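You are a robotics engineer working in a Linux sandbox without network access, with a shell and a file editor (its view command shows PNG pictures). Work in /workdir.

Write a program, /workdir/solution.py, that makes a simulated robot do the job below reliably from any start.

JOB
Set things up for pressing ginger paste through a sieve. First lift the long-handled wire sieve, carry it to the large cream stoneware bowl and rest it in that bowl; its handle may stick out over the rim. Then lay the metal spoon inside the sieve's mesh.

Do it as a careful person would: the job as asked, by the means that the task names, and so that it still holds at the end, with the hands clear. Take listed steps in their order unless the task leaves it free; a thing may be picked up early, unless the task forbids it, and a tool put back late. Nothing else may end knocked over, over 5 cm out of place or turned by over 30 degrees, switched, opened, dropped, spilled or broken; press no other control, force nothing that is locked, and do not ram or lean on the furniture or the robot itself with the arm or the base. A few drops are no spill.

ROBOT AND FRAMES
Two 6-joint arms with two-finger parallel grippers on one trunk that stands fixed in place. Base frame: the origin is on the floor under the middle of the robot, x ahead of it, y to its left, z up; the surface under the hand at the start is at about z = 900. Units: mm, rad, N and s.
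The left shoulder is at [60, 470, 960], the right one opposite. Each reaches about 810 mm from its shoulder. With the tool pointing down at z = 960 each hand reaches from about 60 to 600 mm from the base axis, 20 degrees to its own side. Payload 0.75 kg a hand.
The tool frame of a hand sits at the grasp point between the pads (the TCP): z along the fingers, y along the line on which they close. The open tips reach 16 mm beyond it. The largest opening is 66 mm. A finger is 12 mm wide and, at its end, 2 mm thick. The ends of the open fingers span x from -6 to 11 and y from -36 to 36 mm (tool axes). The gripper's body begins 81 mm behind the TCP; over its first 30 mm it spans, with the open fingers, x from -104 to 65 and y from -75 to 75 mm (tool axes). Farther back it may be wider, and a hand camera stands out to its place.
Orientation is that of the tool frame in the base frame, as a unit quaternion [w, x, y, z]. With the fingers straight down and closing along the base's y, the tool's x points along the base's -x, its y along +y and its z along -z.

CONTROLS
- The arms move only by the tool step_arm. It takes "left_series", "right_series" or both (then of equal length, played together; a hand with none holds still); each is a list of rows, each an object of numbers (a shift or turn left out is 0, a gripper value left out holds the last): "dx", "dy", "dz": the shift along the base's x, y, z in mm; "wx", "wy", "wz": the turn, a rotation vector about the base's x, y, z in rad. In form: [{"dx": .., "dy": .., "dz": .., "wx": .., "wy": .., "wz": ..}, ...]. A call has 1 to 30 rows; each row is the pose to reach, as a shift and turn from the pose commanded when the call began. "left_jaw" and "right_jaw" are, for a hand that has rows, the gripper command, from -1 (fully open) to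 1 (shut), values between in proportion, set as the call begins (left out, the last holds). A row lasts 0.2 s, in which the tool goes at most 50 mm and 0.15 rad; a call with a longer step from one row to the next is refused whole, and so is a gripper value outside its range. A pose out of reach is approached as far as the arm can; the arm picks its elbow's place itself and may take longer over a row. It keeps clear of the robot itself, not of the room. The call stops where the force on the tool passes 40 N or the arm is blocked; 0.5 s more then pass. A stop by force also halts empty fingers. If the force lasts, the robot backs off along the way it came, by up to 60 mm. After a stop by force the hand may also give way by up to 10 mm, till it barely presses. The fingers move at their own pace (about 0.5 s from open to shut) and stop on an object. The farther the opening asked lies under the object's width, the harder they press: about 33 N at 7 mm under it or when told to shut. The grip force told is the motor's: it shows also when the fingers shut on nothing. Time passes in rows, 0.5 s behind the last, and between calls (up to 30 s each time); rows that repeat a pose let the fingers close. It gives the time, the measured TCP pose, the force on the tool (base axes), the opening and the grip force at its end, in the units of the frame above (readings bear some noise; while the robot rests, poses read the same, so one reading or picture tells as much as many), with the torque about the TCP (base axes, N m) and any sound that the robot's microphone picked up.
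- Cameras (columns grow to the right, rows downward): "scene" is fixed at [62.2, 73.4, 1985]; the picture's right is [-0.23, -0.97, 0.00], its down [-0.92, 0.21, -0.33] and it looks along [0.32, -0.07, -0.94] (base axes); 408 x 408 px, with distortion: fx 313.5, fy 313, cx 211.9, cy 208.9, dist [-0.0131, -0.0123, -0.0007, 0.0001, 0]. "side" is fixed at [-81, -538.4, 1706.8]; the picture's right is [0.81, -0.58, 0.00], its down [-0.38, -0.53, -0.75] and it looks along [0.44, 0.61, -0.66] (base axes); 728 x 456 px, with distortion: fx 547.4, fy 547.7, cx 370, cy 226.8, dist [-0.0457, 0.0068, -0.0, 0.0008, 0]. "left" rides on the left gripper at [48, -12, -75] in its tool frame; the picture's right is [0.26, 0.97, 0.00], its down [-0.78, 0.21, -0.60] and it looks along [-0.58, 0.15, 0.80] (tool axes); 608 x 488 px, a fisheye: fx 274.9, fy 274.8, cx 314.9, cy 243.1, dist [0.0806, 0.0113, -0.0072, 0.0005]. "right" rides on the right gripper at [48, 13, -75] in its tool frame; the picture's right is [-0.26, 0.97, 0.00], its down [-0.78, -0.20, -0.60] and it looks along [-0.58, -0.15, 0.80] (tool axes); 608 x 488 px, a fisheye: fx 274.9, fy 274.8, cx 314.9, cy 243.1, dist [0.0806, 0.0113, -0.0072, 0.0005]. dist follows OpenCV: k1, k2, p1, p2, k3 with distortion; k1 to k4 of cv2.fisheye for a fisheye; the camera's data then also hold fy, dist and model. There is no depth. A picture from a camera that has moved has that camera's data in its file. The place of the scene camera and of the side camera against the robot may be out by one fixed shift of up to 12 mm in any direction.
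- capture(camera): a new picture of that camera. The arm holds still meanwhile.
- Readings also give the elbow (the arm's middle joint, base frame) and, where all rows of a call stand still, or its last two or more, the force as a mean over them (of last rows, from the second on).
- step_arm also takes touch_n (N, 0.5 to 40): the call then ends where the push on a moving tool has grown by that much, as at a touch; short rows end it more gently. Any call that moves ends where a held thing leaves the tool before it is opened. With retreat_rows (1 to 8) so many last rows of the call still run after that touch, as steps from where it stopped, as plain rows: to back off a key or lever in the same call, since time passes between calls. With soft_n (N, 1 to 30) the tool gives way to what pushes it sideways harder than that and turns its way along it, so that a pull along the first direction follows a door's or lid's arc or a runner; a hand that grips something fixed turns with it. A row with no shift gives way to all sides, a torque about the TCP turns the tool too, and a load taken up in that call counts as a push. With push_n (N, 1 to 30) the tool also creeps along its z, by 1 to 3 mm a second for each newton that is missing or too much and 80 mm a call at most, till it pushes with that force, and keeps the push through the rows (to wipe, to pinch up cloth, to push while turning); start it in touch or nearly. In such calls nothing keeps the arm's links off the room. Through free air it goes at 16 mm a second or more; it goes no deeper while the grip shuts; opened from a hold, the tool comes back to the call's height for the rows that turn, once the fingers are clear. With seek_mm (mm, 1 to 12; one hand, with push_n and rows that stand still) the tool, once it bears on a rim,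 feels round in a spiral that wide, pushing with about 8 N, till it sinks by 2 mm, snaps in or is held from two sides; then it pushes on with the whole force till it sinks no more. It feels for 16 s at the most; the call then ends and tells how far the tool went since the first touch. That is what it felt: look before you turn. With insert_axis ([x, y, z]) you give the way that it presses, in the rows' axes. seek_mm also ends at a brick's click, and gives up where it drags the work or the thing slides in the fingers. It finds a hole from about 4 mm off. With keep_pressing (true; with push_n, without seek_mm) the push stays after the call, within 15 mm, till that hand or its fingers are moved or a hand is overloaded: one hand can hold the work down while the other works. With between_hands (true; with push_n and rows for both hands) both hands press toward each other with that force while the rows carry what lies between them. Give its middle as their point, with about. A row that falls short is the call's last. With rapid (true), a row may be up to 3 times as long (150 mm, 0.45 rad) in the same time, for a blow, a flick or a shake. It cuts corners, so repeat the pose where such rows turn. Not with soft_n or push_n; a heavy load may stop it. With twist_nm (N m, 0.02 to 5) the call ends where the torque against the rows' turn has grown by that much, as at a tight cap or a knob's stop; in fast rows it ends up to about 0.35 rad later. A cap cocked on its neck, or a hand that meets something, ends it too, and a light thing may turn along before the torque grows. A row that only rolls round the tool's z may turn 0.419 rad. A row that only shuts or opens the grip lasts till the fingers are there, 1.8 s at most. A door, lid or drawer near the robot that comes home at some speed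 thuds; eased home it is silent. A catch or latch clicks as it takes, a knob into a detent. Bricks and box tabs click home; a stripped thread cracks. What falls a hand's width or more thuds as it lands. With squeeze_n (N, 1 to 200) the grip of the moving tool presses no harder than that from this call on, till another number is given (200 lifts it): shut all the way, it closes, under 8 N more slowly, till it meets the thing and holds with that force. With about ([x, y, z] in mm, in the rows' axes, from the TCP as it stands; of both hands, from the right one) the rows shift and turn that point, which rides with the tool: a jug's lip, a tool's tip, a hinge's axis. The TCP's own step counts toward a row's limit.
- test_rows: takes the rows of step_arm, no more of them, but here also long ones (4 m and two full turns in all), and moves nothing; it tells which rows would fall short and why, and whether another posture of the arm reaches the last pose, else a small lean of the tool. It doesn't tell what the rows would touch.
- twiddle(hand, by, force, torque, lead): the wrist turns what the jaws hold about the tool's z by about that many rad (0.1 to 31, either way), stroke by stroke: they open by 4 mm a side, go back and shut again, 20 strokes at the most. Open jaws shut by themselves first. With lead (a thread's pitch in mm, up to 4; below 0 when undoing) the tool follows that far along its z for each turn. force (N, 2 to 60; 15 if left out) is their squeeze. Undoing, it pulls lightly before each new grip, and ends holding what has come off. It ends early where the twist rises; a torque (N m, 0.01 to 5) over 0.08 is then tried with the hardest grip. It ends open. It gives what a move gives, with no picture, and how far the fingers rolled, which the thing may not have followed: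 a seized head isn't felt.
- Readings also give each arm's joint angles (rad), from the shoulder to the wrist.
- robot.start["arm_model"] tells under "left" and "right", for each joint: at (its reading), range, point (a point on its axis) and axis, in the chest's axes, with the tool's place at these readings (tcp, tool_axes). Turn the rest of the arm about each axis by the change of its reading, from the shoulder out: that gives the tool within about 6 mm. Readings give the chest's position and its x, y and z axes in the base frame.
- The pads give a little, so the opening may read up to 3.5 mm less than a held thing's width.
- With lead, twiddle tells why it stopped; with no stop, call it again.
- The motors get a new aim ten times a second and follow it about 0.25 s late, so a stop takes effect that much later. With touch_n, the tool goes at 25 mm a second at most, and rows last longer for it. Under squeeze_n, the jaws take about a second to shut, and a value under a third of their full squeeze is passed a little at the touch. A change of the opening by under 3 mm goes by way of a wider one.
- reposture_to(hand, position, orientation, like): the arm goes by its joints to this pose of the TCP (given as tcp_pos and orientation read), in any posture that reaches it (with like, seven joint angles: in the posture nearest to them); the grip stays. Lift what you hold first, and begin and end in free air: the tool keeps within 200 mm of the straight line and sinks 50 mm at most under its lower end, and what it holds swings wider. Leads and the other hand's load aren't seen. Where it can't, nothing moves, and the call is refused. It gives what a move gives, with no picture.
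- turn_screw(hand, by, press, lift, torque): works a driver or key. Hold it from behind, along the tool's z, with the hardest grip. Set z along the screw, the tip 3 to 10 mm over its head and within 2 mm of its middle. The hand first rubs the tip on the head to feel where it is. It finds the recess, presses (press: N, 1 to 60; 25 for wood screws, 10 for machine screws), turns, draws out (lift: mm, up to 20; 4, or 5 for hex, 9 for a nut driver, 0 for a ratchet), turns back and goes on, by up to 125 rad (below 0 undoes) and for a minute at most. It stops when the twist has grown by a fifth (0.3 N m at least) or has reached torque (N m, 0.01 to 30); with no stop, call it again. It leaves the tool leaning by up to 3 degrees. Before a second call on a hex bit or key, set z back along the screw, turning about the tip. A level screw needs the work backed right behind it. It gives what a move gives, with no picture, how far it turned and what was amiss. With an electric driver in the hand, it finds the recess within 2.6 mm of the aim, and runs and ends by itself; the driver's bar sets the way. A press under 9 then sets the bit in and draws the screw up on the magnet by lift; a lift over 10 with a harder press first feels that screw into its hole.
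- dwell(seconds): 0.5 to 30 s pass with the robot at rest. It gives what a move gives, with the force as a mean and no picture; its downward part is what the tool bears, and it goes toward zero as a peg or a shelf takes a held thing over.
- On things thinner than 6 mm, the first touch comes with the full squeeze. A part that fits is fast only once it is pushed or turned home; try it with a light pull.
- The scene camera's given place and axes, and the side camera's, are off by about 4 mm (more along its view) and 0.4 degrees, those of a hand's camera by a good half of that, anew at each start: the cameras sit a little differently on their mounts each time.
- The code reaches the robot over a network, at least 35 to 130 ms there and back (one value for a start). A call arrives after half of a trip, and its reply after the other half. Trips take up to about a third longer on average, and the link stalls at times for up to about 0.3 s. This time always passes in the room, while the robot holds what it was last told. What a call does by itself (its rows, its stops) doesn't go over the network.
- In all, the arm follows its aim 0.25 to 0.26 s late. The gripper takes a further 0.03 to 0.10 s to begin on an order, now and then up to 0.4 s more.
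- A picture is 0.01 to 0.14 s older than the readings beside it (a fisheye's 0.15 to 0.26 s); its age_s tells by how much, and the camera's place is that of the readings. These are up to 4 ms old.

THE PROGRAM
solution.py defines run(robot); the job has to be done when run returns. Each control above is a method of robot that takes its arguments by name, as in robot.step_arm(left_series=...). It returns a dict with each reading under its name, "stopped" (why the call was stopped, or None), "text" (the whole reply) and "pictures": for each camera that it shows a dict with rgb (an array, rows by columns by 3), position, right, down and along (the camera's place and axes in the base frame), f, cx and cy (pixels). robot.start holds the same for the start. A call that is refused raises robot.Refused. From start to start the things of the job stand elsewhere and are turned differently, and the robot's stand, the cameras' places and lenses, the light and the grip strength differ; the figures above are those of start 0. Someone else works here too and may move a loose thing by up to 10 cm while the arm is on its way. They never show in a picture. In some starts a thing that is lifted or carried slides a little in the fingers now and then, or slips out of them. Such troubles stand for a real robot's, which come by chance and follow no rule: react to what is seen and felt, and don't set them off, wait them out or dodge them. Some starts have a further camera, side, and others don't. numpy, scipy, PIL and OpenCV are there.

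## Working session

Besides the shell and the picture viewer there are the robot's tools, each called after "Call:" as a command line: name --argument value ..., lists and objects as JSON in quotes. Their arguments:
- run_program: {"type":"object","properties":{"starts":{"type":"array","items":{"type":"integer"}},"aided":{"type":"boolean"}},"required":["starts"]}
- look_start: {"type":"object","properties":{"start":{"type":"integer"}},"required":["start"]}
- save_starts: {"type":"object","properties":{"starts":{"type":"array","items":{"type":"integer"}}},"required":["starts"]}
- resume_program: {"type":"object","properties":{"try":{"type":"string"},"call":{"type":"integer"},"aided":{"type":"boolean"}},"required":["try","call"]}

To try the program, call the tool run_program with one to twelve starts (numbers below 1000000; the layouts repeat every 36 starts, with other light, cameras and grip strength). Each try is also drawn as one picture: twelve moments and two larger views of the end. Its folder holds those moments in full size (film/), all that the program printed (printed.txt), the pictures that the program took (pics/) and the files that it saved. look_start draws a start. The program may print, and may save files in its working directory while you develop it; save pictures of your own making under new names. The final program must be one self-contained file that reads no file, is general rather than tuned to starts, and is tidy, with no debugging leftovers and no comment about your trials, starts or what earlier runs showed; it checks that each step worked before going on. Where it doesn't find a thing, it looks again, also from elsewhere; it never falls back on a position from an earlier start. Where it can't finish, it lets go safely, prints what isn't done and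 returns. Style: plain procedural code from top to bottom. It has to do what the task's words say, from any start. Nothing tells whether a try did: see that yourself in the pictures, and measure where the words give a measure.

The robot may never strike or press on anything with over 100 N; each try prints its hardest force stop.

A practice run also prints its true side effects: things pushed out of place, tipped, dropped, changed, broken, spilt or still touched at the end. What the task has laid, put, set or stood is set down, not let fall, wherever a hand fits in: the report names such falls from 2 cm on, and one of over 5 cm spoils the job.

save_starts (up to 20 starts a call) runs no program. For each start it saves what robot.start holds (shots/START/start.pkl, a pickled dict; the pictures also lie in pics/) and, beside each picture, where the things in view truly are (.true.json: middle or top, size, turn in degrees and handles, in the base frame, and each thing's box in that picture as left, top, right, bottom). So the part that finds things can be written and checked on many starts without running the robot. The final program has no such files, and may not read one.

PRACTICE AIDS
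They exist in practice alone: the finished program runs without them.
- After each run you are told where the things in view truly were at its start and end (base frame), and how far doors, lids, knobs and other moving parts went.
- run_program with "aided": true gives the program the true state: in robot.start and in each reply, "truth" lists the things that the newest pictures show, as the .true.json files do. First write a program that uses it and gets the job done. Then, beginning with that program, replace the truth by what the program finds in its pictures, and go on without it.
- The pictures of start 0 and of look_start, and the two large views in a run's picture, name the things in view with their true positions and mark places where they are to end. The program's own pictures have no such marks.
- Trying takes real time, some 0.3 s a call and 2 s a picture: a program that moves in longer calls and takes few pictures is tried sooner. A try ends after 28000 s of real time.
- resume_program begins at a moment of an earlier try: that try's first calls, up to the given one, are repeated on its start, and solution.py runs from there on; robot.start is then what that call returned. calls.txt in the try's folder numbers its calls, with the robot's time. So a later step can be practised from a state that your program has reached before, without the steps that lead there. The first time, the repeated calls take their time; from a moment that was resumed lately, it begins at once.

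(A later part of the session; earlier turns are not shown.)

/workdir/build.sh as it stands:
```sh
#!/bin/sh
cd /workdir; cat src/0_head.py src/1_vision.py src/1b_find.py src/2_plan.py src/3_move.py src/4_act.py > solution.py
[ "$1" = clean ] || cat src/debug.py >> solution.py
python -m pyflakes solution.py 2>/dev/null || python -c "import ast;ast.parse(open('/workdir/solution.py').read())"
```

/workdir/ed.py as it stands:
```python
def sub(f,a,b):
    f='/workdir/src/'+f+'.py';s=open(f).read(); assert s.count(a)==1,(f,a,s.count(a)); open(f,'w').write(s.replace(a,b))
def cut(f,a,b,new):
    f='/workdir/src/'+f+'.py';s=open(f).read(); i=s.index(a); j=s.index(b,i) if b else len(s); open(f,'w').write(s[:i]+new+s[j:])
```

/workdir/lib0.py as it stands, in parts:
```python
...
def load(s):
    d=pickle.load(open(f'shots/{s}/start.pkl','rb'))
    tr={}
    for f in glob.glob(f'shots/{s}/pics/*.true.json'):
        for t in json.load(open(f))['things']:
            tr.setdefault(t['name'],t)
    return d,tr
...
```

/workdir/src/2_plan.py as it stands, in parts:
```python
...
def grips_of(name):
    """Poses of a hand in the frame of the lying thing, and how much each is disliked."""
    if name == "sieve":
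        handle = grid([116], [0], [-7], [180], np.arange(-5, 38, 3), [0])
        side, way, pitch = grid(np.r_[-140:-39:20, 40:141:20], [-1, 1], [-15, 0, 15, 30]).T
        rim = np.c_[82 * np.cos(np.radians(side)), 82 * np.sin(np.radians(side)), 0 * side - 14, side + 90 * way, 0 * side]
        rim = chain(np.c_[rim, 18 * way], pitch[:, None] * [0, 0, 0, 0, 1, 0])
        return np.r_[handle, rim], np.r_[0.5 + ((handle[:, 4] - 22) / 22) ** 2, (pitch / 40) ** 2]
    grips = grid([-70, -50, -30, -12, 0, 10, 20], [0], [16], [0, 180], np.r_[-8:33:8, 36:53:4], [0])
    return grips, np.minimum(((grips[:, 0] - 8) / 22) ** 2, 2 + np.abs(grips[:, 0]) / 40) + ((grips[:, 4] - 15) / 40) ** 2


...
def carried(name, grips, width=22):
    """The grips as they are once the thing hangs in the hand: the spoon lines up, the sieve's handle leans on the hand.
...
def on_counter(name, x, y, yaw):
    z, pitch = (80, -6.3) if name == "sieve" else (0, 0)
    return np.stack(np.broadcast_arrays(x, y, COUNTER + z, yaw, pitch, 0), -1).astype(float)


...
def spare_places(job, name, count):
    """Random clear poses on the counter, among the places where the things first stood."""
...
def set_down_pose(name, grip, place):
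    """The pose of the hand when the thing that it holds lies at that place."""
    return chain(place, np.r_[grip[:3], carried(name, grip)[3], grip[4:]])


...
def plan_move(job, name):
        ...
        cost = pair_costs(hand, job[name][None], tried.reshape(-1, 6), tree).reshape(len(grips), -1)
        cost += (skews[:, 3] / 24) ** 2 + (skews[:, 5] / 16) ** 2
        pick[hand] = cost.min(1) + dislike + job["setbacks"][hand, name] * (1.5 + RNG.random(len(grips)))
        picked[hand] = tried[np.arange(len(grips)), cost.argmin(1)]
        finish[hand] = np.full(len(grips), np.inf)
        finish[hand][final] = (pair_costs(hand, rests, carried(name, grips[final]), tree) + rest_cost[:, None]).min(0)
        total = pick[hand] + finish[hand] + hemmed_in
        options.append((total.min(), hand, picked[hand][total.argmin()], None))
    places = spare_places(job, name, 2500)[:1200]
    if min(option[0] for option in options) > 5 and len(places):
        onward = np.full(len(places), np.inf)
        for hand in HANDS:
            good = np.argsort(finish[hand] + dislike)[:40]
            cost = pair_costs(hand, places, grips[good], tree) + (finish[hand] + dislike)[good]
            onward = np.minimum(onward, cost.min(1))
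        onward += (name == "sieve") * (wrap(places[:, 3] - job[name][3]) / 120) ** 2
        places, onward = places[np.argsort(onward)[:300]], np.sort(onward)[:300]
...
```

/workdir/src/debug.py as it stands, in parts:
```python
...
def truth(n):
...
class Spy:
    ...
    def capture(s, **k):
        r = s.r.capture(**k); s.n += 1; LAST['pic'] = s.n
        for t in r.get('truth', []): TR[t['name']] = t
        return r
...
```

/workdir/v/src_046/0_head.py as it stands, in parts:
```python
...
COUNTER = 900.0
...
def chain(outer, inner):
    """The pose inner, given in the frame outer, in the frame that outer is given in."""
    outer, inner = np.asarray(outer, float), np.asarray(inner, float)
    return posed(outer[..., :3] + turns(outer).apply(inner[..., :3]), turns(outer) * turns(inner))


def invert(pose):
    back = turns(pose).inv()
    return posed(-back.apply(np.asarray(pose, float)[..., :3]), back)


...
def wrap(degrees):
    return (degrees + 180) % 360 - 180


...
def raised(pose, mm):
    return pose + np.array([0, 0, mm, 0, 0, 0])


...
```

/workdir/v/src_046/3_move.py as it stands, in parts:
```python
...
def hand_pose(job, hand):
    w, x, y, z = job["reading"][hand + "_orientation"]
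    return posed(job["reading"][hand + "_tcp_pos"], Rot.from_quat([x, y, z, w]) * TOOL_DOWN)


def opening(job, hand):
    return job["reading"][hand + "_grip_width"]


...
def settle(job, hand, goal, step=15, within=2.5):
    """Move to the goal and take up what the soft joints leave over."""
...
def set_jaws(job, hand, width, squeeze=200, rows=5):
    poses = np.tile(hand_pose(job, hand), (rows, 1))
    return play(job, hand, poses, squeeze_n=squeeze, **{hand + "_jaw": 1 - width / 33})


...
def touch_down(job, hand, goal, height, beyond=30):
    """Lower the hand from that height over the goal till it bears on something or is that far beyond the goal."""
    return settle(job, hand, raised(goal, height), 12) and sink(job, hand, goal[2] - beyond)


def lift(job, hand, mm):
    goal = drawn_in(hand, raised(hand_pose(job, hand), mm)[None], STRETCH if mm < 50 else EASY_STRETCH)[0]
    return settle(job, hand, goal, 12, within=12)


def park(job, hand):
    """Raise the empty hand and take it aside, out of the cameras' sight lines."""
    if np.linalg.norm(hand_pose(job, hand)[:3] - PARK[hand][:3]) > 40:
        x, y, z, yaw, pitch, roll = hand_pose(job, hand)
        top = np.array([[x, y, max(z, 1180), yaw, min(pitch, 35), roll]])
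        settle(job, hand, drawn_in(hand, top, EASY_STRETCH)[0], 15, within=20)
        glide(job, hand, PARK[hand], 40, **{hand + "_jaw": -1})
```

```bash
cd /workdir && cat lg.sh && cat src/debug.py && ls runs | tail -12 && ./lg.sh 049 | cut -c1-200 | head -120
```

```text
#!/bin/sh
# compact logs of a run batch
for d in runs/$1*; do echo "== $d"; grep -v "^SURVEY bowl\|^lookout.*room [1-9][0-9]\|^pick_up True\|^let go\|^lay_in True\|^marks\|^short \[-\?[0-9] -\?[0-9] -\?[0-9] " $d/log.txt | sed 's/ F\[[^]]*\]//; s/^sight \([a-z]*\) \([0-9.]*\) \[[^]]*\]/  see \1 \2/; s/bowl \([0-9.]*\) \[[^]]*\]/\1/g' | cut -c1-150 | grep "${2:-.}"; done


np.set_printoptions(suppress=True, precision=0, linewidth=200)
import io, time as _time
TR = {}
CAMS = ('scene', 'side')
LOG = []
def log(*a):
    b = io.StringIO(); print(*a, file=b); LOG.append(' '.join(b.getvalue().split()).replace('[ ', '[').replace('. ', ' ').replace('.]', ']'))
    open('log.txt', 'w').write('\n'.join(LOG) + '\n')
def truth(n):
    k = {'bowl': 'stoneware mixing bowl'}.get(n, n); t = TR.get(k)
    if t is None: return np.zeros(6) * np.nan
    if n == 'bowl': return np.r_[t['centre'][:2], 1025, 0, 0, 0]
    m = np.array(t['centre']); v = np.array(t['handles'][0]) - m
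    if n == 'sieve':
        from scipy.optimize import least_squares
        def res(a):
            R = turns(np.r_[0, 0, 0, a]); tilt = np.degrees(np.arccos(R.apply([0, 0, 1])[2]))
            return np.r_[R.apply([108, 0, 15]) - v, tilt - t['tilt'], wrap(a[0] - t['yaw']), 0.02 * a[2]]
        a = min((least_squares(res, [t['yaw'], 1, r0]) for r0 in (-10, 10)), key=lambda s: s.cost).x
        return chain(chain(np.r_[m + v, a], [0, 0, 0, 0, -6.3, 0]), [-172, 0, 0, 0, 0, 0])
    return np.r_[m - [0, 0, 9], t['yaw'], np.degrees(np.arctan2(-v[2], np.hypot(v[0], v[1]))) - 2, t['tilt']]
def hook(name, after):
    f = globals()[name]
    def g(*a, **k):
        r = f(*a, **k); after(r, *a, **k); return r
    globals()[name] = g
def state(job, h):
    r = job['reading']; return 't%.0f %s %s w%.1f g%.0f F%s' % (r['t'], h[0], hand_pose(job, h), r[h + '_grip_width'], r[h + '_grasp_force'], np.array(r[h + '_force']))
def on_play(r, job, h, poses, **k):
    if not r: log('  STOP', state(job, h), 'goal', poses[-1], str(job['reading']['stopped'])[16:75])
    for l in job['reading']['text'].split('\n'):
        if 'sound' in l or 'heard' in l: log('  SOUND', l)
hook('play', on_play)
def on_settle(r, job, h, goal, *a, **k):
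    e = hand_pose(job, h) - goal
    if np.linalg.norm(e[:3]) > 5: log('  short', wrap(e), 'of', goal)
hook('settle', on_settle)
hook('touch_down', lambda r, job, h, goal, *a: log('  touch', r, state(job, h), 'dz %.0f' % (hand_pose(job, h) - goal)[2]))
hook('sink', lambda r, job, h, z: job.get('via') is not None and abs(job['via'][4]) + abs(job['via'][5]) > 8 and log('  sunk', r, state(job, h)))
hook('bear_down', lambda r, job, h, **k: k.get(h + '_jaw') == 1 and log('  shut', state(job, h)))
hook('lookout', lambda r, h, g, m, t, l=None: log('  lookout', r, 'room %.0f' % headroom(h, r[None], t, None)[0]))
_travel = travel
def travel(job, h, goal, tree, load=None):
    r = route(h, hand_pose(job, h), goal, tree, load)
    if r[1] < 8: log('  route room %.0f top %.0f' % (r[1], r[0][0][2]))
    return _travel(job, h, goal, tree, load)
hook('plan_move', lambda r, job, n: flush() or log('PLAN', n, 'cost %.1f' % r[0], r[1], r[2], 'via', r[3]))
hook('plan_rest', lambda r, job, n, h, g: log(' rest cost %.1f' % r[0], r[1], 'hand', chain(r[1], g)))
LAST = {}
def on_near(r, *a):
    if LAST.get('view') is not a[0] or r[1] > LAST['near'][1]: LAST.update(near=r, view=a[0], model=a[1])
hook('find_near', on_near)
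def on_sight(r, job, h, n, *a, **k):
    p, s = LAST['near']
    if n == 'sieve' and r is not None and not in_bowl(job): p = np.r_[r[:4], p[4:]]
    log('  sight', n, '%.2f' % s, p, 'err', wrap(p - truth(n)), 'pic', LAST['pic'])
    np.savez('fit%d.npz' % LAST['pic'], pose=p, model=LAST['model'], cam=h, truth=truth(n), name=n, guess=job[n], bowl=job['bowl'], width=job['reading'][h + '_grip_width'], hand=hand_pose(job, h))
hook('sight', on_sight)
for _n, _k in (('find_bowl', 'bowl'), ('find_sieve', 'sieve'), ('find_sieve_in_bowl', 'sieve'), ('find_spoon', 'spoon')):
    hook(_n, lambda r, *a, n=_n, k=_k: LAST.setdefault('s', []).append('%s %.2f %s' % (n[5:], r[1], wrap(r[0] - truth(k))[[0, 1, 3, 4]] if r[1] > .2 else '')))
hook('find_spoon_in_sieve', lambda r, *a: log('  in mesh %.2f' % r[1], 'sieve %.2f' % LAST['near'][1], 'pic', LAST['pic']))
hook('find_clutter', lambda r, v, n, *a: LAST.setdefault('s', []).append('%s %.1f%s' % (n[:3], r[1], r[0][:2])))
def flush(*a, **k):
    if LAST.get('s'): log('SURVEY', ' | '.join(LAST.pop('s')))
hook('survey', flush)
hook('follow_bowl', lambda r, job, n: log('  follow', r, ' | '.join(LAST.pop('s', [])), 'held', wrap(chain(invert(truth(n)), hand_pose(job, LAST['h']))), 'pic', LAST['pic']))
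hook('inspect_goal', lambda r, job, h, n, g: (LAST.update(h=h), log('  marks', ' | '.join(LAST.pop('s', [])))))
hook('seek', lambda r, job, f, v, least: least < 0.3 and flush())
def peek(job, h, what):
    job['robot'].capture(camera=h); log('  ' + what, 'in hand', wrap(chain(invert(truth('sieve')), hand_pose(job, h))), 'sieve', truth('sieve')[2:], state(job, h))
hook('set_jaws', lambda r, job, h, w, **k: w == 0 and 'squeeze' not in k and job['reading'][h + '_grip_width'] > 1 and peek(job, h, 'sq%d' % k.get('squeeze', 200)))
hook('set_jaws', lambda r, job, h, w, **k: k.get('squeeze') == 12 and log('  light', state(job, h)))
hook('drag_spoon', lambda r, job, h, g: (job['robot'].capture(camera=h), log('  dragged', state(job, h), 'spoon', truth('spoon'))))
hook('let_go', lambda r, job, h, n: log('  let go', state(job, h)))
hook('lay_in', lambda r, job, h, n, g: log('  lay_in', r, state(job, h)))
hook('pick_up', lambda r, job, h, n, *a: log('  pick_up', r, state(job, h)))
class Spy:
    def __init__(s, r): s.r, s.start, s.Refused, s.n = r, dict(r.start, pictures=dict.fromkeys(CAMS)), r.Refused, 0
    def capture(s, **k):
        r = s.r.capture(**k); s.n += 1; LAST['pic'] = s.n
        for t in r.get('truth', []): TR[t['name']] = t
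        return r
    def step_arm(s, **k): s.n += 1; return s.r.step_arm(**k)
_run = run
def run(robot):
    try: _run(Spy(robot))
    finally: log('END sieve', truth('sieve'), 'spoon', truth('spoon'), 'bowl', truth('bowl')[:2])
043_start1018
044_start1018
045_start1018
045_start1027
045_start1032
046_start1017
046_start1028
046_start1034
046_start1043
047_start1028
048_start1017
049_start1043
== runs/049_start1043
SURVEY spoon 0.69 [-4 16 -5 -0]
PLAN sieve cost 485166007.0 right [116 0 -7 180 16 0] via None
SURVEY spoon 0.67 [-4 16 -5 -0]
PLAN sieve cost 6.2 left [-63 -53 -14 140 28 -21] via [459 -38 980 -176 -6 0]
  see sieve 0.55 err [-1 -3 0 4 -2 5] pic 13
  see sieve 0.37 err [86 -8 8 48 -19 9] pic 19
SURVEY spoon 0.67 [-4 16 -4 -0]
PLAN sieve cost 485166011.7 right [116 0 -7 180 16 0] via None
SURVEY spoon 0.69 [-4 16 -5 -0]
PLAN sieve cost 6.6 right [63 -53 -14 -125 14 -19] via [464 -30 980 -176 -6 0]
  see sieve 0.41 err [-3 -6 0 2 4 5] pic 35
  see sieve 0.38 err [-6 1 0 3 2 6] pic 39
sq200 in hand [65 -54 -17 -121 13 -17] sieve [981 -93 -8 2] t131 r [418 -109 954 149 16 -25] w2.4 g20
route room 3 top 1167
touch True t150 r [395 16 971 61 18 -24] w3.0 g20 dz 12
SURVEY spoon 0.67 [-3 10 1 -0]
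PLAN sieve cost 485165270.6 left [116 0 -7 180 37 0] via None
SURVEY spoon 0.70 [-3 10 1 -0]
PLAN sieve cost 485165275.2 left [116 0 -7 180 37 0] via None
SURVEY spoon 0.67 [-3 10 1 -0]
PLAN sieve cost 485165267.3 left [116 0 -7 180 37 0] via None
SURVEY spoon 0.66 [-3 11 -0 -0]
PLAN sieve cost 485165276.6 left [116 0 -7 180 37 0] via None
SURVEY spoon 0.62 [-9 10 -1 -0]
PLAN sieve cost 485165273.8 left [116 0 -7 180 37 0] via None
SURVEY spoon 0.69 [-3 10 1 -0]
PLAN sieve cost 485165273.5 left [116 0 -7 180 37 0] via None
SURVEY spoon 0.66 [-4 14 -3 -0]
PLAN sieve cost 485165264.9 left [116 0 -7 180 37 0] via None
SURVEY spoon 0.61 [-8 11 -1 -0]
PLAN sieve cost 485165275.4 left [116 0 -7 180 37 0] via None
SURVEY spoon 0.67 [-3 11 -0 -0]
PLAN sieve cost 485165278.6 left [116 0 -7 180 37 0] via None
SURVEY spoon 0.68 [-3 11 -0 -0]
PLAN sieve cost 485165262.5 left [116 0 -7 180 37 0] via None
SURVEY spoon 0.68 [-3 11 -0 -0]
PLAN sieve cost 3.6 left [63 -53 -14 50 -0 18] via [452 -38 980 -179 -6 0]
  see sieve 0.49 err [4 -2 -3 -1 3 2] pic 153
  see sieve 0.34 err [2 3 -3 -2 2 -0] pic 157
sq200 in hand [59 -56 -6 47 10 10] sieve [989 180 -34 -6] t364 l [368 15 956 -130 -17 32] w3.8 g20
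short [0 -1 -10 -0 -0 -1] of [368 15 991 -130 -17 32]
touch True t380 l [379 37 968 -129 -4 23] w2.8 g20 dz 8
short [3 -3 13 0 0 1] of [372 48 1180 -129 -0 33]
SURVEY spoon 0.78 [-3 11 -1 -0]
PLAN sieve cost 1.2 left [116 0 -7 180 25 0] via None
rest cost 0.2 [406 275 998 125 31 0] hand [350 356 1044 -55 12 0]
  see bowl 0.46 err [-2 1 11 -2 -1 0] pic 202
  see sieve 0.31 err [11 0 -4 2 6 5] pic 205
  see sieve 0.32 err [11 -4 -4 0 3 -3] pic 211
light t456 l [312 -26 939 -2 46 6] w25.6 g11
light t463 l [318 -25 931 -3 46 7] w25.8 g11
light t469 l [323 -25 925 -2 46 6] w23.2 g12
sq200 in hand [105 -0 -5 -178 41 -4] sieve [983 -177 -5 -7] t475 l [324 -26 969 -2 46 6] w22.8 g20
rest cost 0.2 [407 266 998 125 28 0] hand [351 346 1043 -55 18 0]
follow False 0.78 | 0.77 held [106 -1 -5 -175 43 -8] pic 233
touch True t504 l [353 346 1034 -55 19 1] w23.0 g8 dz -9
SURVEY spoon 0.69 [-8 10 -0 -0]
PLAN spoon cost 1.7 left [0 0 16 -10 44 0] via None
rest cost 0.5 [375 322 986 -54 -44 0] hand [381 313 997 -54 0 -0]
  see sieve 0.27 err [2 2 3 2 -3 2] pic 259
  see spoon 0.41 err [9 -3 -1 1 2 -3] pic 262
  see spoon 0.32 err [-2 -2 1 -0 4 -0] pic 269
  see spoon 0.34 err [9 -3 -1 -0 3 -0] pic 275
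touch True t564 l [591 15 918 -9 46 -2] w42.2 g1 dz 2
shut t569 l [595 18 918 -9 47 -2] w4.2 g20
rest cost 0.5 [380 311 986 -51 -44 0] hand [387 302 997 -51 0 0]
follow False 0.71 | 0.82 held [7 8 6 49 3 -93] pic 290
touch True t593 l [386 303 1003 -51 2 0] w1.6 g20 dz 6
short [1 -0 -12 0 -1 -1] of [386 303 1072 -51 2 0]
in mesh 0.47 sieve 0.42 pic 309
END sieve [409 271 995 127 18 -1] spoon [390 308 977 -48 -53 52] bowl [418 253]
```

```bash
cd /workdir && cat t_moved.py && cat t_replay.py && cat t_plan2.py
```

```text
from dl import *
import pickle,copy
np.set_printoptions(precision=0)
J={**pickle.load(open('v/jobs0.pkl','rb')),**pickle.load(open('v/jobs1.pkl','rb'))}
for L in eval(sys.argv[1]):
    for a in range(0,360,45):
        for d in (95,75,55):
            job=copy.deepcopy(J[L]); job['sieve'][:2]+=d*np.array([np.cos(np.radians(a)),np.sin(np.radians(a))])
            room=gap(surroundings(job),placed(job['sieve'],SIEVE_SOLID),SIEVE_SOLID[:,3])
            if room>0: break
        else: continue
        t0=time.time(); o='L%d a%d d%d room %.0f'%(L,a,d,room)
        for k in range(3):
            c,hand,g,via=plan_move(job,'sieve')
            o+=' | %.1f %s %s'%(c,hand[0],'H%.0f'%g[4] if g[0]>100 else 'R%s'%g[[0,1,3,4]])
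            if via is None: break
            o+=' by %s'%wrap(via-job['sieve'])[[0,1,3]]; job['sieve']=via
        if k or c>4: print(o,'%.0fs'%(time.time()-t0),flush=True)
from dl import *
exec(open('src/3_move.py').read()); exec(open('src/4_act.py').read())
R=sys.argv[1]
files=sorted(glob.glob(R+'/pics/*.png'))
nums=[(int(os.path.basename(f)[:3]),os.path.basename(f)[4:-4],f) for f in files if not os.path.basename(f).startswith('000')]
sets=[nums[i:i+4] for i in range(len(nums)-3) if [n[1] for n in nums[i:i+4]]==['scene','side','right','left'] and nums[i+3][0]==nums[i][0]+3]
job={"ground": None, "via": None, "carried": None,"idle force": {}, "mirages": [], "setbacks": Counter()}
park=lambda *a:None
def seek(job,finder,views,least):
    p,s=finder(views); print('   seek %.2f'%s,p); return p
np.set_printoptions(precision=0)
for st in sets[:int(sys.argv[2])]:
    P={n:f for _,n,f in st}
    picture=lambda job,n: prep(loadpic(P[n]),n if n in HANDS else None,66)
    room_views=lambda job:[picture(job,'scene'),picture(job,'side')]
    print('==',st[0][0])
    views=survey(job)
    pose,score=find_spoon(views,job['ground'][:3]); job['spoon']=pose
    job["ground"] = np.r_[job["ground"], job["spoon"][None, :2]][:4]
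    print('   spoon %.2f'%score,pose)
    if in_bowl(job): print('   PLAN',plan_move(job,'spoon'))
    import pickle; pickle.dump(job,open('/tmp/job%d.pkl'%st[0][0],'wb'))
from t_plan import *
from multiprocessing import Pool
def one(s):
    C,tr=clutter(s);b,sv,sp=things(tr);t0=time.time()
    job=dict(clutter=C,bowl=b,sieve=sv,spoon=sp,setbacks=Counter());out=['%2d D=%.0f'%(s,apart(b,SHOULDER['right']))]
    job['ground']=np.array([chain(sv,[-60,0,0,0,0,0])[:2],chain(sv,[150,0,0,0,0,0])[:2],b[:2],sp[:2]])
    for name in('sieve','spoon'):
        for k in range(3):
            c,hand,g,via=plan_move(job,name)
            tree=surroundings(job,'sieve') if name=='spoon' else surroundings(job)
            room=clearance(hand,chain(job[name],g)[None],tree)[0]
            G=carried(name,g)
            if via is None:
                _,rest=plan_rest(job,name,hand,G);h=chain(rest,G)
                out.append('   %s %.1f %s s%.0f y%.0f t%.0f room %.0f -> rest %s hand %s room %.0f'%(name,c,hand,g[0],g[3],g[4],room,(chain(invert(job['sieve']),rest) if name=='spoon' else rest)[3:6],h[2:],clearance(hand,h[None],tree)[0]))
                job[name]=rest
                if name=='sieve': job[name][2]=997;job[name][4]=17
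                break
            out.append('   %s %.1f %s s%.0f y%.0f t%.0f room %.0f -> VIA %s'%(name,c,hand,g[0],g[3],g[4],room,via[[0,1,3]]));job[name]=via
    out[0]+=' %.1fs'%(time.time()-t0)
    return '\n'.join(out)
for l in Pool(2).map(one,eval(sys.argv[1])): print(l)
```

```bash
cd /workdir && sed -i 's/"mirages": \[\], "setbacks"/"mirages": [], "glimpse": None, "setbacks"/' t_replay.py && OMP_NUM_THREADS=1 timeout 500 python t_replay.py runs/049_start1043 6; ls /tmp/job*.pkl; cat runs/049_start1043/printed.txt | tail -20; ls runs/049_start1043
```

```text
== 27
   seek 1.65 [ 415.  262. 1025.    0.    0.    0.]
   seek 0.39 [471. -43. 980. -91.  -6.   0.]
   spoon 0.69 [576.  36. 900.  -5.   0.   0.]
== 31
   seek 1.65 [ 415.  262. 1025.    0.    0.    0.]
   seek 0.39 [471. -43. 980. -91.  -6.   0.]
   spoon 0.67 [576.  36. 900.  -4.   0.   0.]
== 53
   seek 1.66 [ 415.  262. 1025.    0.    0.    0.]
   seek 0.39 [471. -43. 980. -91.  -6.   0.]
   spoon 0.67 [576.  36. 900.  -4.   0.   0.]
== 57
   seek 1.66 [ 415.  262. 1025.    0.    0.    0.]
   seek 0.39 [471. -43. 980. -91.  -6.   0.]
   spoon 0.67 [576.  36. 900.  -4.   0.   0.]
== 294
   seek 1.56 [ 414.  263. 1025.    0.    0.    0.]
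   seek 0.60 [404. 283. 995. 126.  16.   0.]
   spoon 0.68 [571.  30. 900.  -1.   0.   0.]
   PLAN (np.float64(1.639490659584973), 'left', array([  0.,   0.,  16., -10.,  44.,   0.]), None)
== 348
   seek 1.52 [ 414.  263. 1025.    0.    0.    0.]
   seek 0.55 [401. 287. 995. 126.  16.   0.]
   spoon 0.22 [850. 233. 900. -97.   0.   0.]
   PLAN (np.float64(486348357.63407004), 'left', array([-50.,   0.,  16.,  40.,  52.,  14.]), array([472.,   2., 900., -11.,   0.,   0.]))
/tmp/job103.pkl
/tmp/job133.pkl
/tmp/job179.pkl
/tmp/job221.pkl
/tmp/job225.pkl
/tmp/job229.pkl
/tmp/job233.pkl
/tmp/job27.pkl
/tmp/job280.pkl
/tmp/job294.pkl
/tmp/job31.pkl
/tmp/job324.pkl
/tmp/job348.pkl
/tmp/job53.pkl
/tmp/job57.pkl
/tmp/job6.pkl
/tmp/job67.pkl
Done: the sieve rests in the bowl and the spoon lies in its mesh.
calls.txt
film
film.png
fit13.npz
fit153.npz
fit157.npz
fit19.npz
fit202.npz
fit205.npz
fit211.npz
fit259.npz
fit262.npz
fit269.npz
fit275.npz
fit35.npz
fit39.npz
log.txt
pics
printed.txt
solution.py
```

View /workdir/runs/049_start1043/film.png

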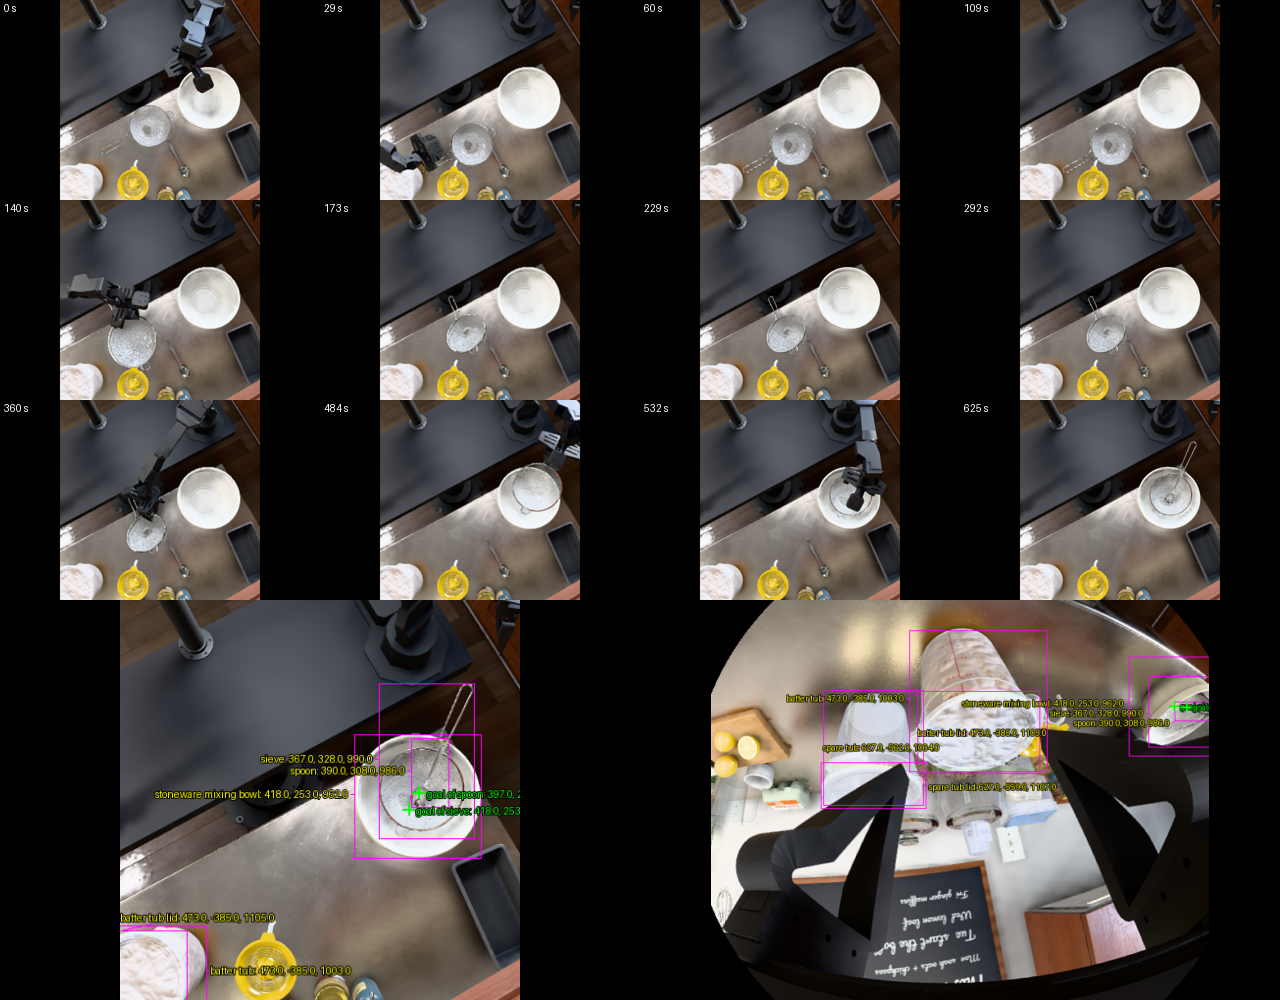

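```bash
cd /workdir && cat > t_a.py <<'E'
from dl import *
import pickle
np.set_printoptions(precision=0)
job=pickle.load(open('/tmp/job27.pkl','rb'))
print(job['ground'])
for k in range(5):
    print(len(spare_places(job,'sieve',2500)))
P=spare_places(job,'sieve',25000)
print(P[:40,[0,1,3]])
J={**pickle.load(open('v/jobs0.pkl','rb')),**pickle.load(open('v/jobs1.pkl','rb'))}
for L in sorted(J): print(L,len(spare_places(J[L],'sieve',2500)),J[L]['sieve'][[0,1,3]],J[L]['bowl'][:2],J[L]['spoon'][[0,1,3]] if J[L]['spoon'] is not None else None)
E
OMP_NUM_THREADS=1 python t_a.py
```

```text
[[ 415.  262.]
 [ 472.   17.]
 [ 468. -192.]
 [ 576.   36.]]
0
0
0
0
0
[[ 450.  -21.  176.]
 [ 453.  -20. -136.]]
0 471 [ 330. -141.  -86.] [354. 147.] [586. -62.  17.]
1 99 [ 355. -167.  -90.] [406.  68.] [588. -85. -93.]
2 132 [ 395. -128.  -91.] [447. 110.] [ 571. -118.   65.]
3 266 [450.  43. -91.] [451. 318.] [635.  90.  -4.]
4 405 [ 353. -169.  -91.] [371. 114.] [ 522. -144.  -75.]
5 113 [ 356. -169.  -90.] [403.  68.] [ 586. -119. -177.]
6 114 [ 405. -220.  -89.] [456.  19.] [ 656. -127.   85.]
7 394 [ 348. -173.  -90.] [357. 108.] [581. -98. -74.]
8 527 [ 345. -171.  -90.] [372. 136.] [596. -79.  77.]
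9 157 [ 353. -213.  -91.] [407.  27.] [ 594. -154. -180.]
10 138 [348. -73. -91.] [396. 168.] [ 530. -132.  117.]
11 219 [ 389. -167.  -89.] [398. 121.] [ 577. -129.   -0.]
14 116 [ 404. -122.  -91.] [451. 115.] [638. -57.   4.]
15 291 [ 403. -124.  -90.] [412. 148.] [656.  21. 153.]
19 296 [343. -63. -89.] [355. 196.] [565.  52. -91.]
20 110 [ 354. -172.  -89.] [406.  61.] [583. -81. -88.]
22 117 [355. -70. -89.] [409. 168.] [649.   8. 163.]
24 108 [351. -62. -90.] [401. 176.] [518. -59.  58.]
28 70 [398. -12. -90.] [449. 222.] [635. 107. -82.]
```

```bash
cd /workdir && cat mkprobe.sh; ls -t p*.py | head -3; cat p9.py; ./lg.sh 048 | head -40; OMP_NUM_THREADS=1 timeout 500 python t_plan2.py "[3,28,35]"
```

```text
#!/bin/sh
# mkprobe.sh file : library + debug hooks + probe's run
cd /workdir; cat src/0_head.py src/1_vision.py src/1b_find.py src/2_plan.py src/3_move.py src/4_act.py $1 src/debug.py > solution.py
p9.py
p8.py
p7.py
def run(robot):
    job={'robot':robot,'reading':robot.start};h='right'
    def rep(w):
        robot.capture(camera='scene');s=truth('sieve')
        print(w,'w%.1f g%.0f'%(opening(job,h),job['reading'][h+'_grasp_force']),'sieve',s,'in hand',wrap(chain(invert(s),hand_pose(job,h))))
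    park(job,h)
    for phi,dz,lean in ((-90,-6,15),(-110,-12,20),(-70,0,10),(-90,-8,0)):
        robot.capture(camera='scene');s=truth('sieve')
        g=np.array([83*np.cos(np.radians(phi)),83*np.sin(np.radians(phi)),dz,phi+270,0,-lean]);G=chain(s,g)
        print('grip',g,G)
        set_jaws(job,h,46,rows=2);settle(job,h,raised(G,70),30)
        robot.capture(camera='scene');s=truth('sieve');G=chain(s,g)
        settle(job,h,raised(G,45),30);robot.capture(camera=h);settle(job,h,G,10);rep(' at')
        set_jaws(job,h,0,squeeze=20);rep(' shut');G=hand_pose(job,h)
        settle(job,h,raised(G,40),10);rep(' up');robot.capture(camera='side')
        for k in (1,-1): settle(job,h,raised(G,40)+[0,20*k,0,10*k,0,0],30)
        rep(' shaken')
        settle(job,h,raised(G,25),12);set_jaws(job,h,0,squeeze=12);rep(' 12N')
        settle(job,h,G,8);rep(' down');let_go(job,h);rep(' free')
== runs/048_start1017
SURVEY spoon 0.25 [-10 36 4 -0]
PLAN sieve cost 4.5 right [14 -81 -14 -165 14 -19] via [420 -204 980 -139 -6 0]
  see sieve 0.42 err [3 9 -0 -1 -3 -2] pic 9
  see sieve 0.32 err [1 6 -0 -1 -3 0] pic 13
sq200 in hand [8 -78 -17 -175 16 -15] sieve [985 -83 -5 4] t73 r [330 -241 961 103 20 -20] w3.2 g24
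short [-0 -0 -11 -1 -1 2] of [330 -241 996 103 20 -20]
route room 5 top 1153
touch True t93 r [359 -155 951 57 21 -21] w3.2 g24 dz -14
short [1 1 13 -0 2 -0] of [361 -155 1180 56 20 -21]
SURVEY spoon 0.26 [11 37 3 -0]
PLAN sieve cost 0.9 right [116 0 -7 180 22 0] via None
rest cost 0.5 [390 24 998 -170 28 0] hand [291 7 1039 10 15 -0]
  see bowl 0.56 err [-3 6 -0 -2 -1 3] pic 45
  see sieve 0.49 err [10 8 0 -2 -4 -4] pic 48
  see sieve 0.45 err [17 10 0 -2 -5 -3] pic 53
light t145 r [371 -281 959 50 28 -1] w20.8 g11
light t152 r [369 -284 964 49 28 -0] w22.1 g12
sq200 in hand [102 -0 -6 172 45 8] sieve [996 -128 17 5] t157 r [369 -285 1020 49 28 -0] w21.9 g24
rest cost 0.5 [382 23 998 -170 28 0] hand [282 6 1039 10 15 -0]
short [-10 -25 -0 -4 6 11] of [282 6 1174 10 15 -0]
follow False 0.66 | 0.62 held [105 -3 -10 179 43 1] pic 70
touch True t178 r [284 8 1035 10 15 -0] w22.1 g10 dz -3
SURVEY spoon 0.25 [8 38 2 -0]
PLAN spoon cost 2.4 left [0 0 16 180 8 -14] via None
rest cost 0.9 [358 9 982 46 -33 0] hand [364 15 995 -134 41 0]
  see sieve 0.35 err [10 -9 1 3 -1 -6] pic 94
  see spoon 0.19 err [-1 19 0 7 -1 -0] pic 97
short [8 -5 -18 -0 -2 1] of [492 256 1180 3 23 -6]
SURVEY spoon 0.25 [-10 36 4 -0]
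PLAN spoon cost 4.1 left [10 0 16 180 0 -14] via None
rest cost 0.8 [384 -0 975 108 -19 0] hand [380 14 987 -72 19 0]
  see sieve 0.51 err [3 -13 2 3 -6 -6] pic 110
  see spoon 0.18 err [-38 16 -2 0 1 4] pic 115
short [7 -6 -15 -0 -2 1] of [478 246 1180 5 21 -6]
SURVEY spoon 0.26 [-10 37 4 -0] | spoon 0.20 | spoon 0.47 [13 11 -1 -0]
PLAN spoon cost 3.5 right [20 0 16 190 16 0] via None
rest cost 2.4 [385 39 978 -119 -2 0] hand [375 21 993 61 18 0]
  see sieve 0.45 err [-1 8 -2 -3 -2 -8] pic 133
  see spoon 0.54 err [1 5 0 -1 -1 -1] pic 136
 3 D=871 7.1s
   sieve 4.5 right s116 y180 t22 room 33 -> VIA [ 453.   49. -160.]
   sieve 0.8 left s116 y180 t22 room 38 -> rest [125.  31.   0.] hand [1044.  -55.   12.    0.] room 38
   spoon 2.0 left s0 y-10 t48 room 28 -> rest [-180.  -28.    0.] hand [1000.  -55.    3.    0.] room 28
28 D=793 25.2s
   sieve 4.7 right s63 y-125 t14 room 38 -> VIA [ 416.  -17. -180.]
   sieve 0.8 left s116 y180 t22 room 38 -> rest [125.  31.   0.] hand [1044.  -55.   12.    0.] room 38
   spoon 14.0 right s78 y118 t56 room 30 -> VIA [505.  72. -86.]
   spoon 6.7 right s59 y119 t56 room 38 -> VIA [412. -25. -83.]
   spoon 2.4 left s10 y10 t16 room 27 -> rest [160. -20.   7.] hand [992. -78. -20.   0.] room 29
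35 D=806 7.1s
   sieve 4.4 right s63 y-125 t14 room 38 -> VIA [ 403.   -4. -169.]
   sieve 0.8 left s116 y180 t22 room 38 -> rest [125.  31.   0.] hand [1044.  -55.   12.    0.] room 38
   spoon 2.1 left s0 y0 t40 room 28 -> rest [-180.  -20.   -0.] hand [998. -55.   3.   0.] room 37
```

```bash
cd /workdir && cat > p10.py <<'E'
def run(robot):
    job={'robot':robot,'reading':robot.start};h='right'
    def rep(w):
        robot.capture(camera='scene');s=truth('sieve')
        print(w,'w%.1f g%.0f'%(opening(job,h),job['reading'][h+'_grasp_force']),'sieve',s,'hand',hand_pose(job,h)[2:],'in hand',wrap(chain(invert(s),hand_pose(job,h))))
    park(job,h)
    g=np.array([63,-53,-14,-125,14,-19.])
    robot.capture(camera='scene');home=truth('sieve')
    for k,(pitch,up) in enumerate(((-6.3,0),(-1,0),(4,0),(-11,0),(-1,10),(-6.3,10),(9,0))):
        robot.capture(camera='scene');s=truth('sieve');G=chain(s,g)
        set_jaws(job,h,54,rows=2);settle(job,h,raised(G,70),30)
        robot.capture(camera='scene');s=truth('sieve');G=chain(s,g)
        settle(job,h,G,10);set_jaws(job,h,0);print('--',pitch,up);rep(' shut')
        lift(job,h,35)
        place=on_counter('sieve',home[0],home[1]-10,-120 if k%2==0 else -95);place[4]=pitch
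        goal=chain(place,g)
        settle(job,h,raised(goal,30),20)
        touch_down(job,h,goal,14)
        if up: settle(job,h,raised(hand_pose(job,h),up+4),10)
        rep(' down %.0f'%(hand_pose(job,h)-goal)[2])
        set_jaws(job,h,0,squeeze=2);rep(' eased')
        set_jaws(job,h,46);rep(' open');lift(job,h,70);rep(' free')
E
./mkprobe.sh p10.py
```

```text
(no output)
```

Call:
run_program --starts '[35]' --aided true

```text
start 35: the program ran to its end; ended at 233 s after 204 calls; force stops 0; side effects: none; picture: runs/050_start35/film.png
truly, at the start (base frame, mm): sieve middle [400.0, -80.0, 946.0], turned -90.0 degrees; stoneware mixing bowl middle [418.0, 252.0, 962.0], turned -84.0 degrees; spoon middle [580.0, 20.0, 909.0], turned 0.0 degrees; batter tub lid middle [473.0, -385.0, 1105.0], turned -90.0 degrees; batter tub middle [473.0, -385.0, 1003.0], turned -90.0 degrees; spare tub lid middle [627.0, -559.0, 1107.0], turned -90.0 degrees; spare tub middle [627.0, -562.0, 1004.0], turned -90.0 degrees; yellow citrus reamer middle [574.0, -187.0, 1030.0], turned -90.0 degrees; juicer cup middle [566.0, -186.0, 961.0], turned -90.0 degrees
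truly, at the end (base frame, mm): sieve middle [351.0, -97.0, 946.0], turned -124.0 degrees; stoneware mixing bowl middle [418.0, 252.0, 962.0], turned -84.0 degrees; spoon middle [580.0, 20.0, 909.0], turned 0.0 degrees; yellow citrus reamer middle [574.0, -187.0, 1030.0], turned -90.0 degrees; juicer cup middle [566.0, -186.0, 961.0], turned -90.0 degrees; batter tub middle [473.0, -385.0, 1003.0], turned -90.0 degrees; batter tub lid middle [473.0, -385.0, 1105.0], turned -90.0 degrees; gold jar lid middle [694.0, -103.0, 1022.0], turned -70.0 degrees; ginger paste jar middle [694.0, -103.0, 962.0], turned -70.0 degrees; hand soap pump middle [725.0, -36.0, 1091.0], slid to -0.0 (shut 0.0, open 12.0); steel milk jug middle [669.0, -236.0, 947.0], turned -150.0 degrees; hand soap bottle middle [733.0, -40.0, 986.0], turned -65.0 degrees
truly, parts that move: hand soap pump slides from 0 (shut) to 12 (open) mm: -0 at the start, -0 to -0 on the way, -0 at the end; front lid clip turns from 0 (shut) to 110 (open) degrees: 0 at the start, 0 to 0 on the way, 0 at the end
31. 983. -99. -13.   1.] hand [953. 143.  20. -29.] in hand [  64.  -54.  -16. -121.   14.  -17.]
 eased w2.9 g4 sieve [ 407.  -31.  985. -100.  -13.    0.] hand [952. 143.  20. -29.] in hand [  65.  -55.  -18. -120.   14.  -17.]
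 open w46.1 g0 sieve [ 406.  -44.  988. -100.  -21.    1.] hand [951. 143.  20. -29.] in hand [  57.  -57.  -16. -122.   11.   -9.]
 free w46.1 g0 sieve [ 406.  -44.  988. -100.  -21.    1.] hand [1022.  143.   20.  -29.] in hand [  31.  -54.   50. -122.   11.   -9.]
-- -1 10
 shut w2.6 g33 sieve [ 414.  -50.  989. -106.  -22.   -1.] hand [948. 142.  23. -39.] in hand [  67.  -55.  -19. -119.   13.  -19.]
 down 6 w2.3 g33 sieve [ 401.  -31.  986. -125.   -1.   -4.] hand [971. 115.  14. -20.] in hand [  65.  -47.  -17. -120.   10.  -20.]
 eased w2.9 g4 sieve [ 401.  -30.  987. -125.   -1.   -4.] hand [972. 115.  14. -20.] in hand [  65.  -47.  -17. -120.   10.  -20.]
 open w46.1 g0 sieve [ 389.  -35.  980. -125.   -6.   -0.] hand [975. 115.  14. -20.] in hand [  53.  -42.    1. -121.   11.  -15.]
 free w46.1 g0 sieve [ 388.  -34.  980. -125.   -6.   -0.] hand [1041.  115.   15.  -20.] in hand [  42.  -40.   66. -121.   11.  -15.]
-- -6.3 10
 shut w2.6 g33 sieve [ 385.  -38.  981. -128.   -8.    0.] hand [958. 112.  17. -25.] in hand [  62.  -50.  -15. -121.   13.  -18.]
 down 6 w2.3 g33 sieve [402. -29. 991. -99.  -7.  -2.] hand [965. 142.  17. -24.] in hand [  65.  -52.  -19. -121.   12.  -19.]
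 eased w2.9 g4 sieve [402. -28. 992. -99.  -7.  -2.] hand [966. 142.  18. -24.] in hand [  64.  -52.  -19. -121.   13.  -19.]
 open w45.8 g0 sieve [392. -24. 980. -99.  -6.   0.] hand [968. 142.  18. -25.] in hand [  65.  -42.   -4. -121.   15.  -19.]
 free w45.8 g0 sieve [392. -24. 980. -99.  -6.   0.] hand [1039.  142.   18.  -25.] in hand [  54.  -40.   66. -121.   15.  -19.]
-- 9 0
 shut w2.3 g33 sieve [ 395.  -30.  981. -103.   -9.   -0.] hand [957. 138.  17. -25.] in hand [  64.  -54.  -15. -121.   13.  -17.]
 down -1 w2.3 g33 sieve [ 396.  -30.  980. -122.    6.    3.] hand [976. 114.   9. -12.] in hand [  60.  -48.   -9. -123.   15.  -16.]
 eased w3.2 g5 sieve [ 398.  -33.  981. -124.    5.   -4.] hand [974. 114.   9. -12.] in hand [  62.  -49.  -15. -121.    9.  -18.]
 open w46.4 g0 sieve [ 387.  -44.  980. -124.   -6.   -0.] hand [973. 114.   9. -12.] in hand [  47.  -46.   -1. -123.    6.   -7.]
 free w46.4 g0 sieve [ 387.  -44.  980. -124.   -6.   -0.] hand [1041.  114.    9.  -11.] in hand [  39.  -47.   65. -123.    5.   -6.]
```

```bash
cd /workdir && grep -v "^ shut\|^ open" runs/050_start35/printed.txt | cut -c1-100
```

```text
-- -6.3 0
 down 1 w2.3 g33 sieve [ 402.  -32.  982. -124.   -8.   -2.] hand [960. 117.  18. -25.] in hand [  6
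 eased w3.2 g4 sieve [ 400.  -32.  981. -124.   -8.   -0.] hand [958. 117.  18. -25.] in hand [  63.
 free w46.1 g0 sieve [ 401.  -30.  980. -124.   -6.    0.] hand [1029.  117.   18.  -25.] in hand [ 
-- -1 0
 down -7 w2.3 g33 sieve [401. -30. 980. -99.  -4.   2.] hand [958. 140.  14. -21.] in hand [  64.  -
 eased w3.2 g4 sieve [ 401.  -32.  980. -100.   -6.    1.] hand [957. 140.  15. -20.] in hand [  64.
 free w46.4 g0 sieve [ 401.  -32.  980. -100.   -6.   -0.] hand [1026.  140.   15.  -20.] in hand [ 
-- 4 0
 down 1 w2.3 g33 sieve [ 398.  -30.  980. -123.    2.    2.] hand [972. 114.  12. -16.] in hand [  6
 eased w3.2 g5 sieve [ 400.  -34.  980. -124.    1.   -3.] hand [970. 114.  12. -16.] in hand [  61.
 free w46.4 g0 sieve [ 391.  -41.  980. -124.   -6.   -0.] hand [1042.  115.   12.  -16.] in hand [ 
-- -11 0
 down -1 w2.3 g33 sieve [405. -31. 983. -99. -13.   1.] hand [953. 143.  20. -29.] in hand [  64.  -
 eased w2.9 g4 sieve [ 407.  -31.  985. -100.  -13.    0.] hand [952. 143.  20. -29.] in hand [  65.
 free w46.1 g0 sieve [ 406.  -44.  988. -100.  -21.    1.] hand [1022.  143.   20.  -29.] in hand [ 
-- -1 10
 down 6 w2.3 g33 sieve [ 401.  -31.  986. -125.   -1.   -4.] hand [971. 115.  14. -20.] in hand [  6
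 eased w2.9 g4 sieve [ 401.  -30.  987. -125.   -1.   -4.] hand [972. 115.  14. -20.] in hand [  65.
 free w46.1 g0 sieve [ 388.  -34.  980. -125.   -6.   -0.] hand [1041.  115.   15.  -20.] in hand [ 
-- -6.3 10
 down 6 w2.3 g33 sieve [402. -29. 991. -99.  -7.  -2.] hand [965. 142.  17. -24.] in hand [  65.  -5
 eased w2.9 g4 sieve [402. -28. 992. -99.  -7.  -2.] hand [966. 142.  18. -24.] in hand [  64.  -52.
 free w45.8 g0 sieve [392. -24. 980. -99.  -6.   0.] hand [1039.  142.   18.  -25.] in hand [  54.  
-- 9 0
 down -1 w2.3 g33 sieve [ 396.  -30.  980. -122.    6.    3.] hand [976. 114.   9. -12.] in hand [  
 eased w3.2 g5 sieve [ 398.  -33.  981. -124.    5.   -4.] hand [974. 114.   9. -12.] in hand [  62.
 free w46.4 g0 sieve [ 387.  -44.  980. -124.   -6.   -0.] hand [1041.  114.    9.  -11.] in hand [ 
```

```bash
cd /workdir && cat > e_tmp.py <<'E'
from ed import *
sub('2_plan','''    """The pose of the hand when the thing that it holds lies at that place."""
    return chain(place, np.r_[grip[:3], carried(name, grip)[3], grip[4:]])
''','''    """The pose of the hand as it lets go of the thing at that place; the sieve tips over unless its handle is kept up."""
    place = place + [0, 0, 0, 0, 1 - place[4], 0] * (name == "sieve")
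    return chain(place, np.r_[grip[:3], carried(name, grip)[3], grip[4:]])
'''.replace('''    place = place + [0, 0, 0, 0, 1 - place[4], 0] * (name == "sieve")
''','''    if name == "sieve":
        place = np.r_[place[:2], COUNTER + 80, place[3], 1, 0]
'''))
sub('2_plan','spare_places(job, name, 2500)[:1200]','spare_places(job, name, 6000)[:1200]')
E
python e_tmp.py && ./build.sh && OMP_NUM_THREADS=1 timeout 550 python t_plan2.py "[3,28,35,14,2,22]"
```

```text
 3 D=871 8.3s
   sieve 4.4 right s63 y-125 t14 room 38 -> VIA [ 450.   14. -165.]
   sieve 1.0 left s116 y180 t25 room 38 -> rest [125.  31.   0.] hand [1044.  -55.   12.    0.] room 38
   spoon 2.0 left s0 y-10 t48 room 28 -> rest [-180.  -28.    0.] hand [1000.  -55.    3.    0.] room 28
28 D=793 29.0s
   sieve 4.6 right s63 y-125 t14 room 38 -> VIA [ 405.  -12. -168.]
   sieve 1.0 left s116 y180 t25 room 38 -> rest [125.  31.   0.] hand [1044.  -55.   12.    0.] room 38
   spoon 13.9 right s78 y118 t56 room 30 -> VIA [505.  72. -86.]
   spoon 6.8 right s59 y119 t56 room 38 -> VIA [412. -25. -83.]
   spoon 2.4 left s10 y10 t16 room 27 -> rest [160. -20.   7.] hand [992. -78. -20.   0.] room 29
35 D=806 9.2s
   sieve 4.4 right s63 y-125 t14 room 38 -> VIA [ 403.   10. -164.]
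   sieve 0.9 left s116 y180 t22 room 38 -> rest [125.  31.   0.] hand [1044.  -55.   12.    0.] room 38
   spoon 2.1 left s0 y0 t40 room 28 -> rest [-180.  -20.   -0.] hand [998. -55.   3.   0.] room 37
14 D=707 22.7s
   sieve 2.5 right s116 y180 t22 room 33 -> rest [-140.   22.    0.] hand [1028.   40.   21.    0.] room 21
   spoon 17.6 right s34 y18 t56 room 32 -> VIA [515. -82.   4.]
   spoon 9.7 right s10 y10 t32 room 29 -> VIA [ 413. -126.  -77.]
   spoon 4.9 left s0 y-10 t36 room 14 -> rest [160. -20.   7.] hand [998.  17.   0.   0.] room 35
 2 D=707 14.4s
   sieve 2.5 right s116 y180 t22 room 33 -> rest [-140.   22.    0.] hand [1028.   40.   21.    0.] room 21
   spoon 8.5 right s10 y0 t24 room 29 -> VIA [ 414. -133.  -69.]
   spoon 4.7 left s0 y0 t40 room 13 -> rest [170. -20.   4.] hand [998.  28.   3.  -0.] room 35
22 D=725 27.1s
   sieve 4.4 right s116 y180 t22 room 33 -> rest [-135.   19.    0.] hand [1023.   45.   24.    0.] room 15
   spoon 7.7 right s60 y-114 t52 room 38 -> VIA [531. -65. 162.]
   spoon 5.0 right s10 y190 t36 room 38 -> VIA [363. -64. -71.]
   spoon 0.7 left s10 y0 t24 room 33 -> rest [170. -28.   4.] hand [993.  33. -21.   0.] room 38
```

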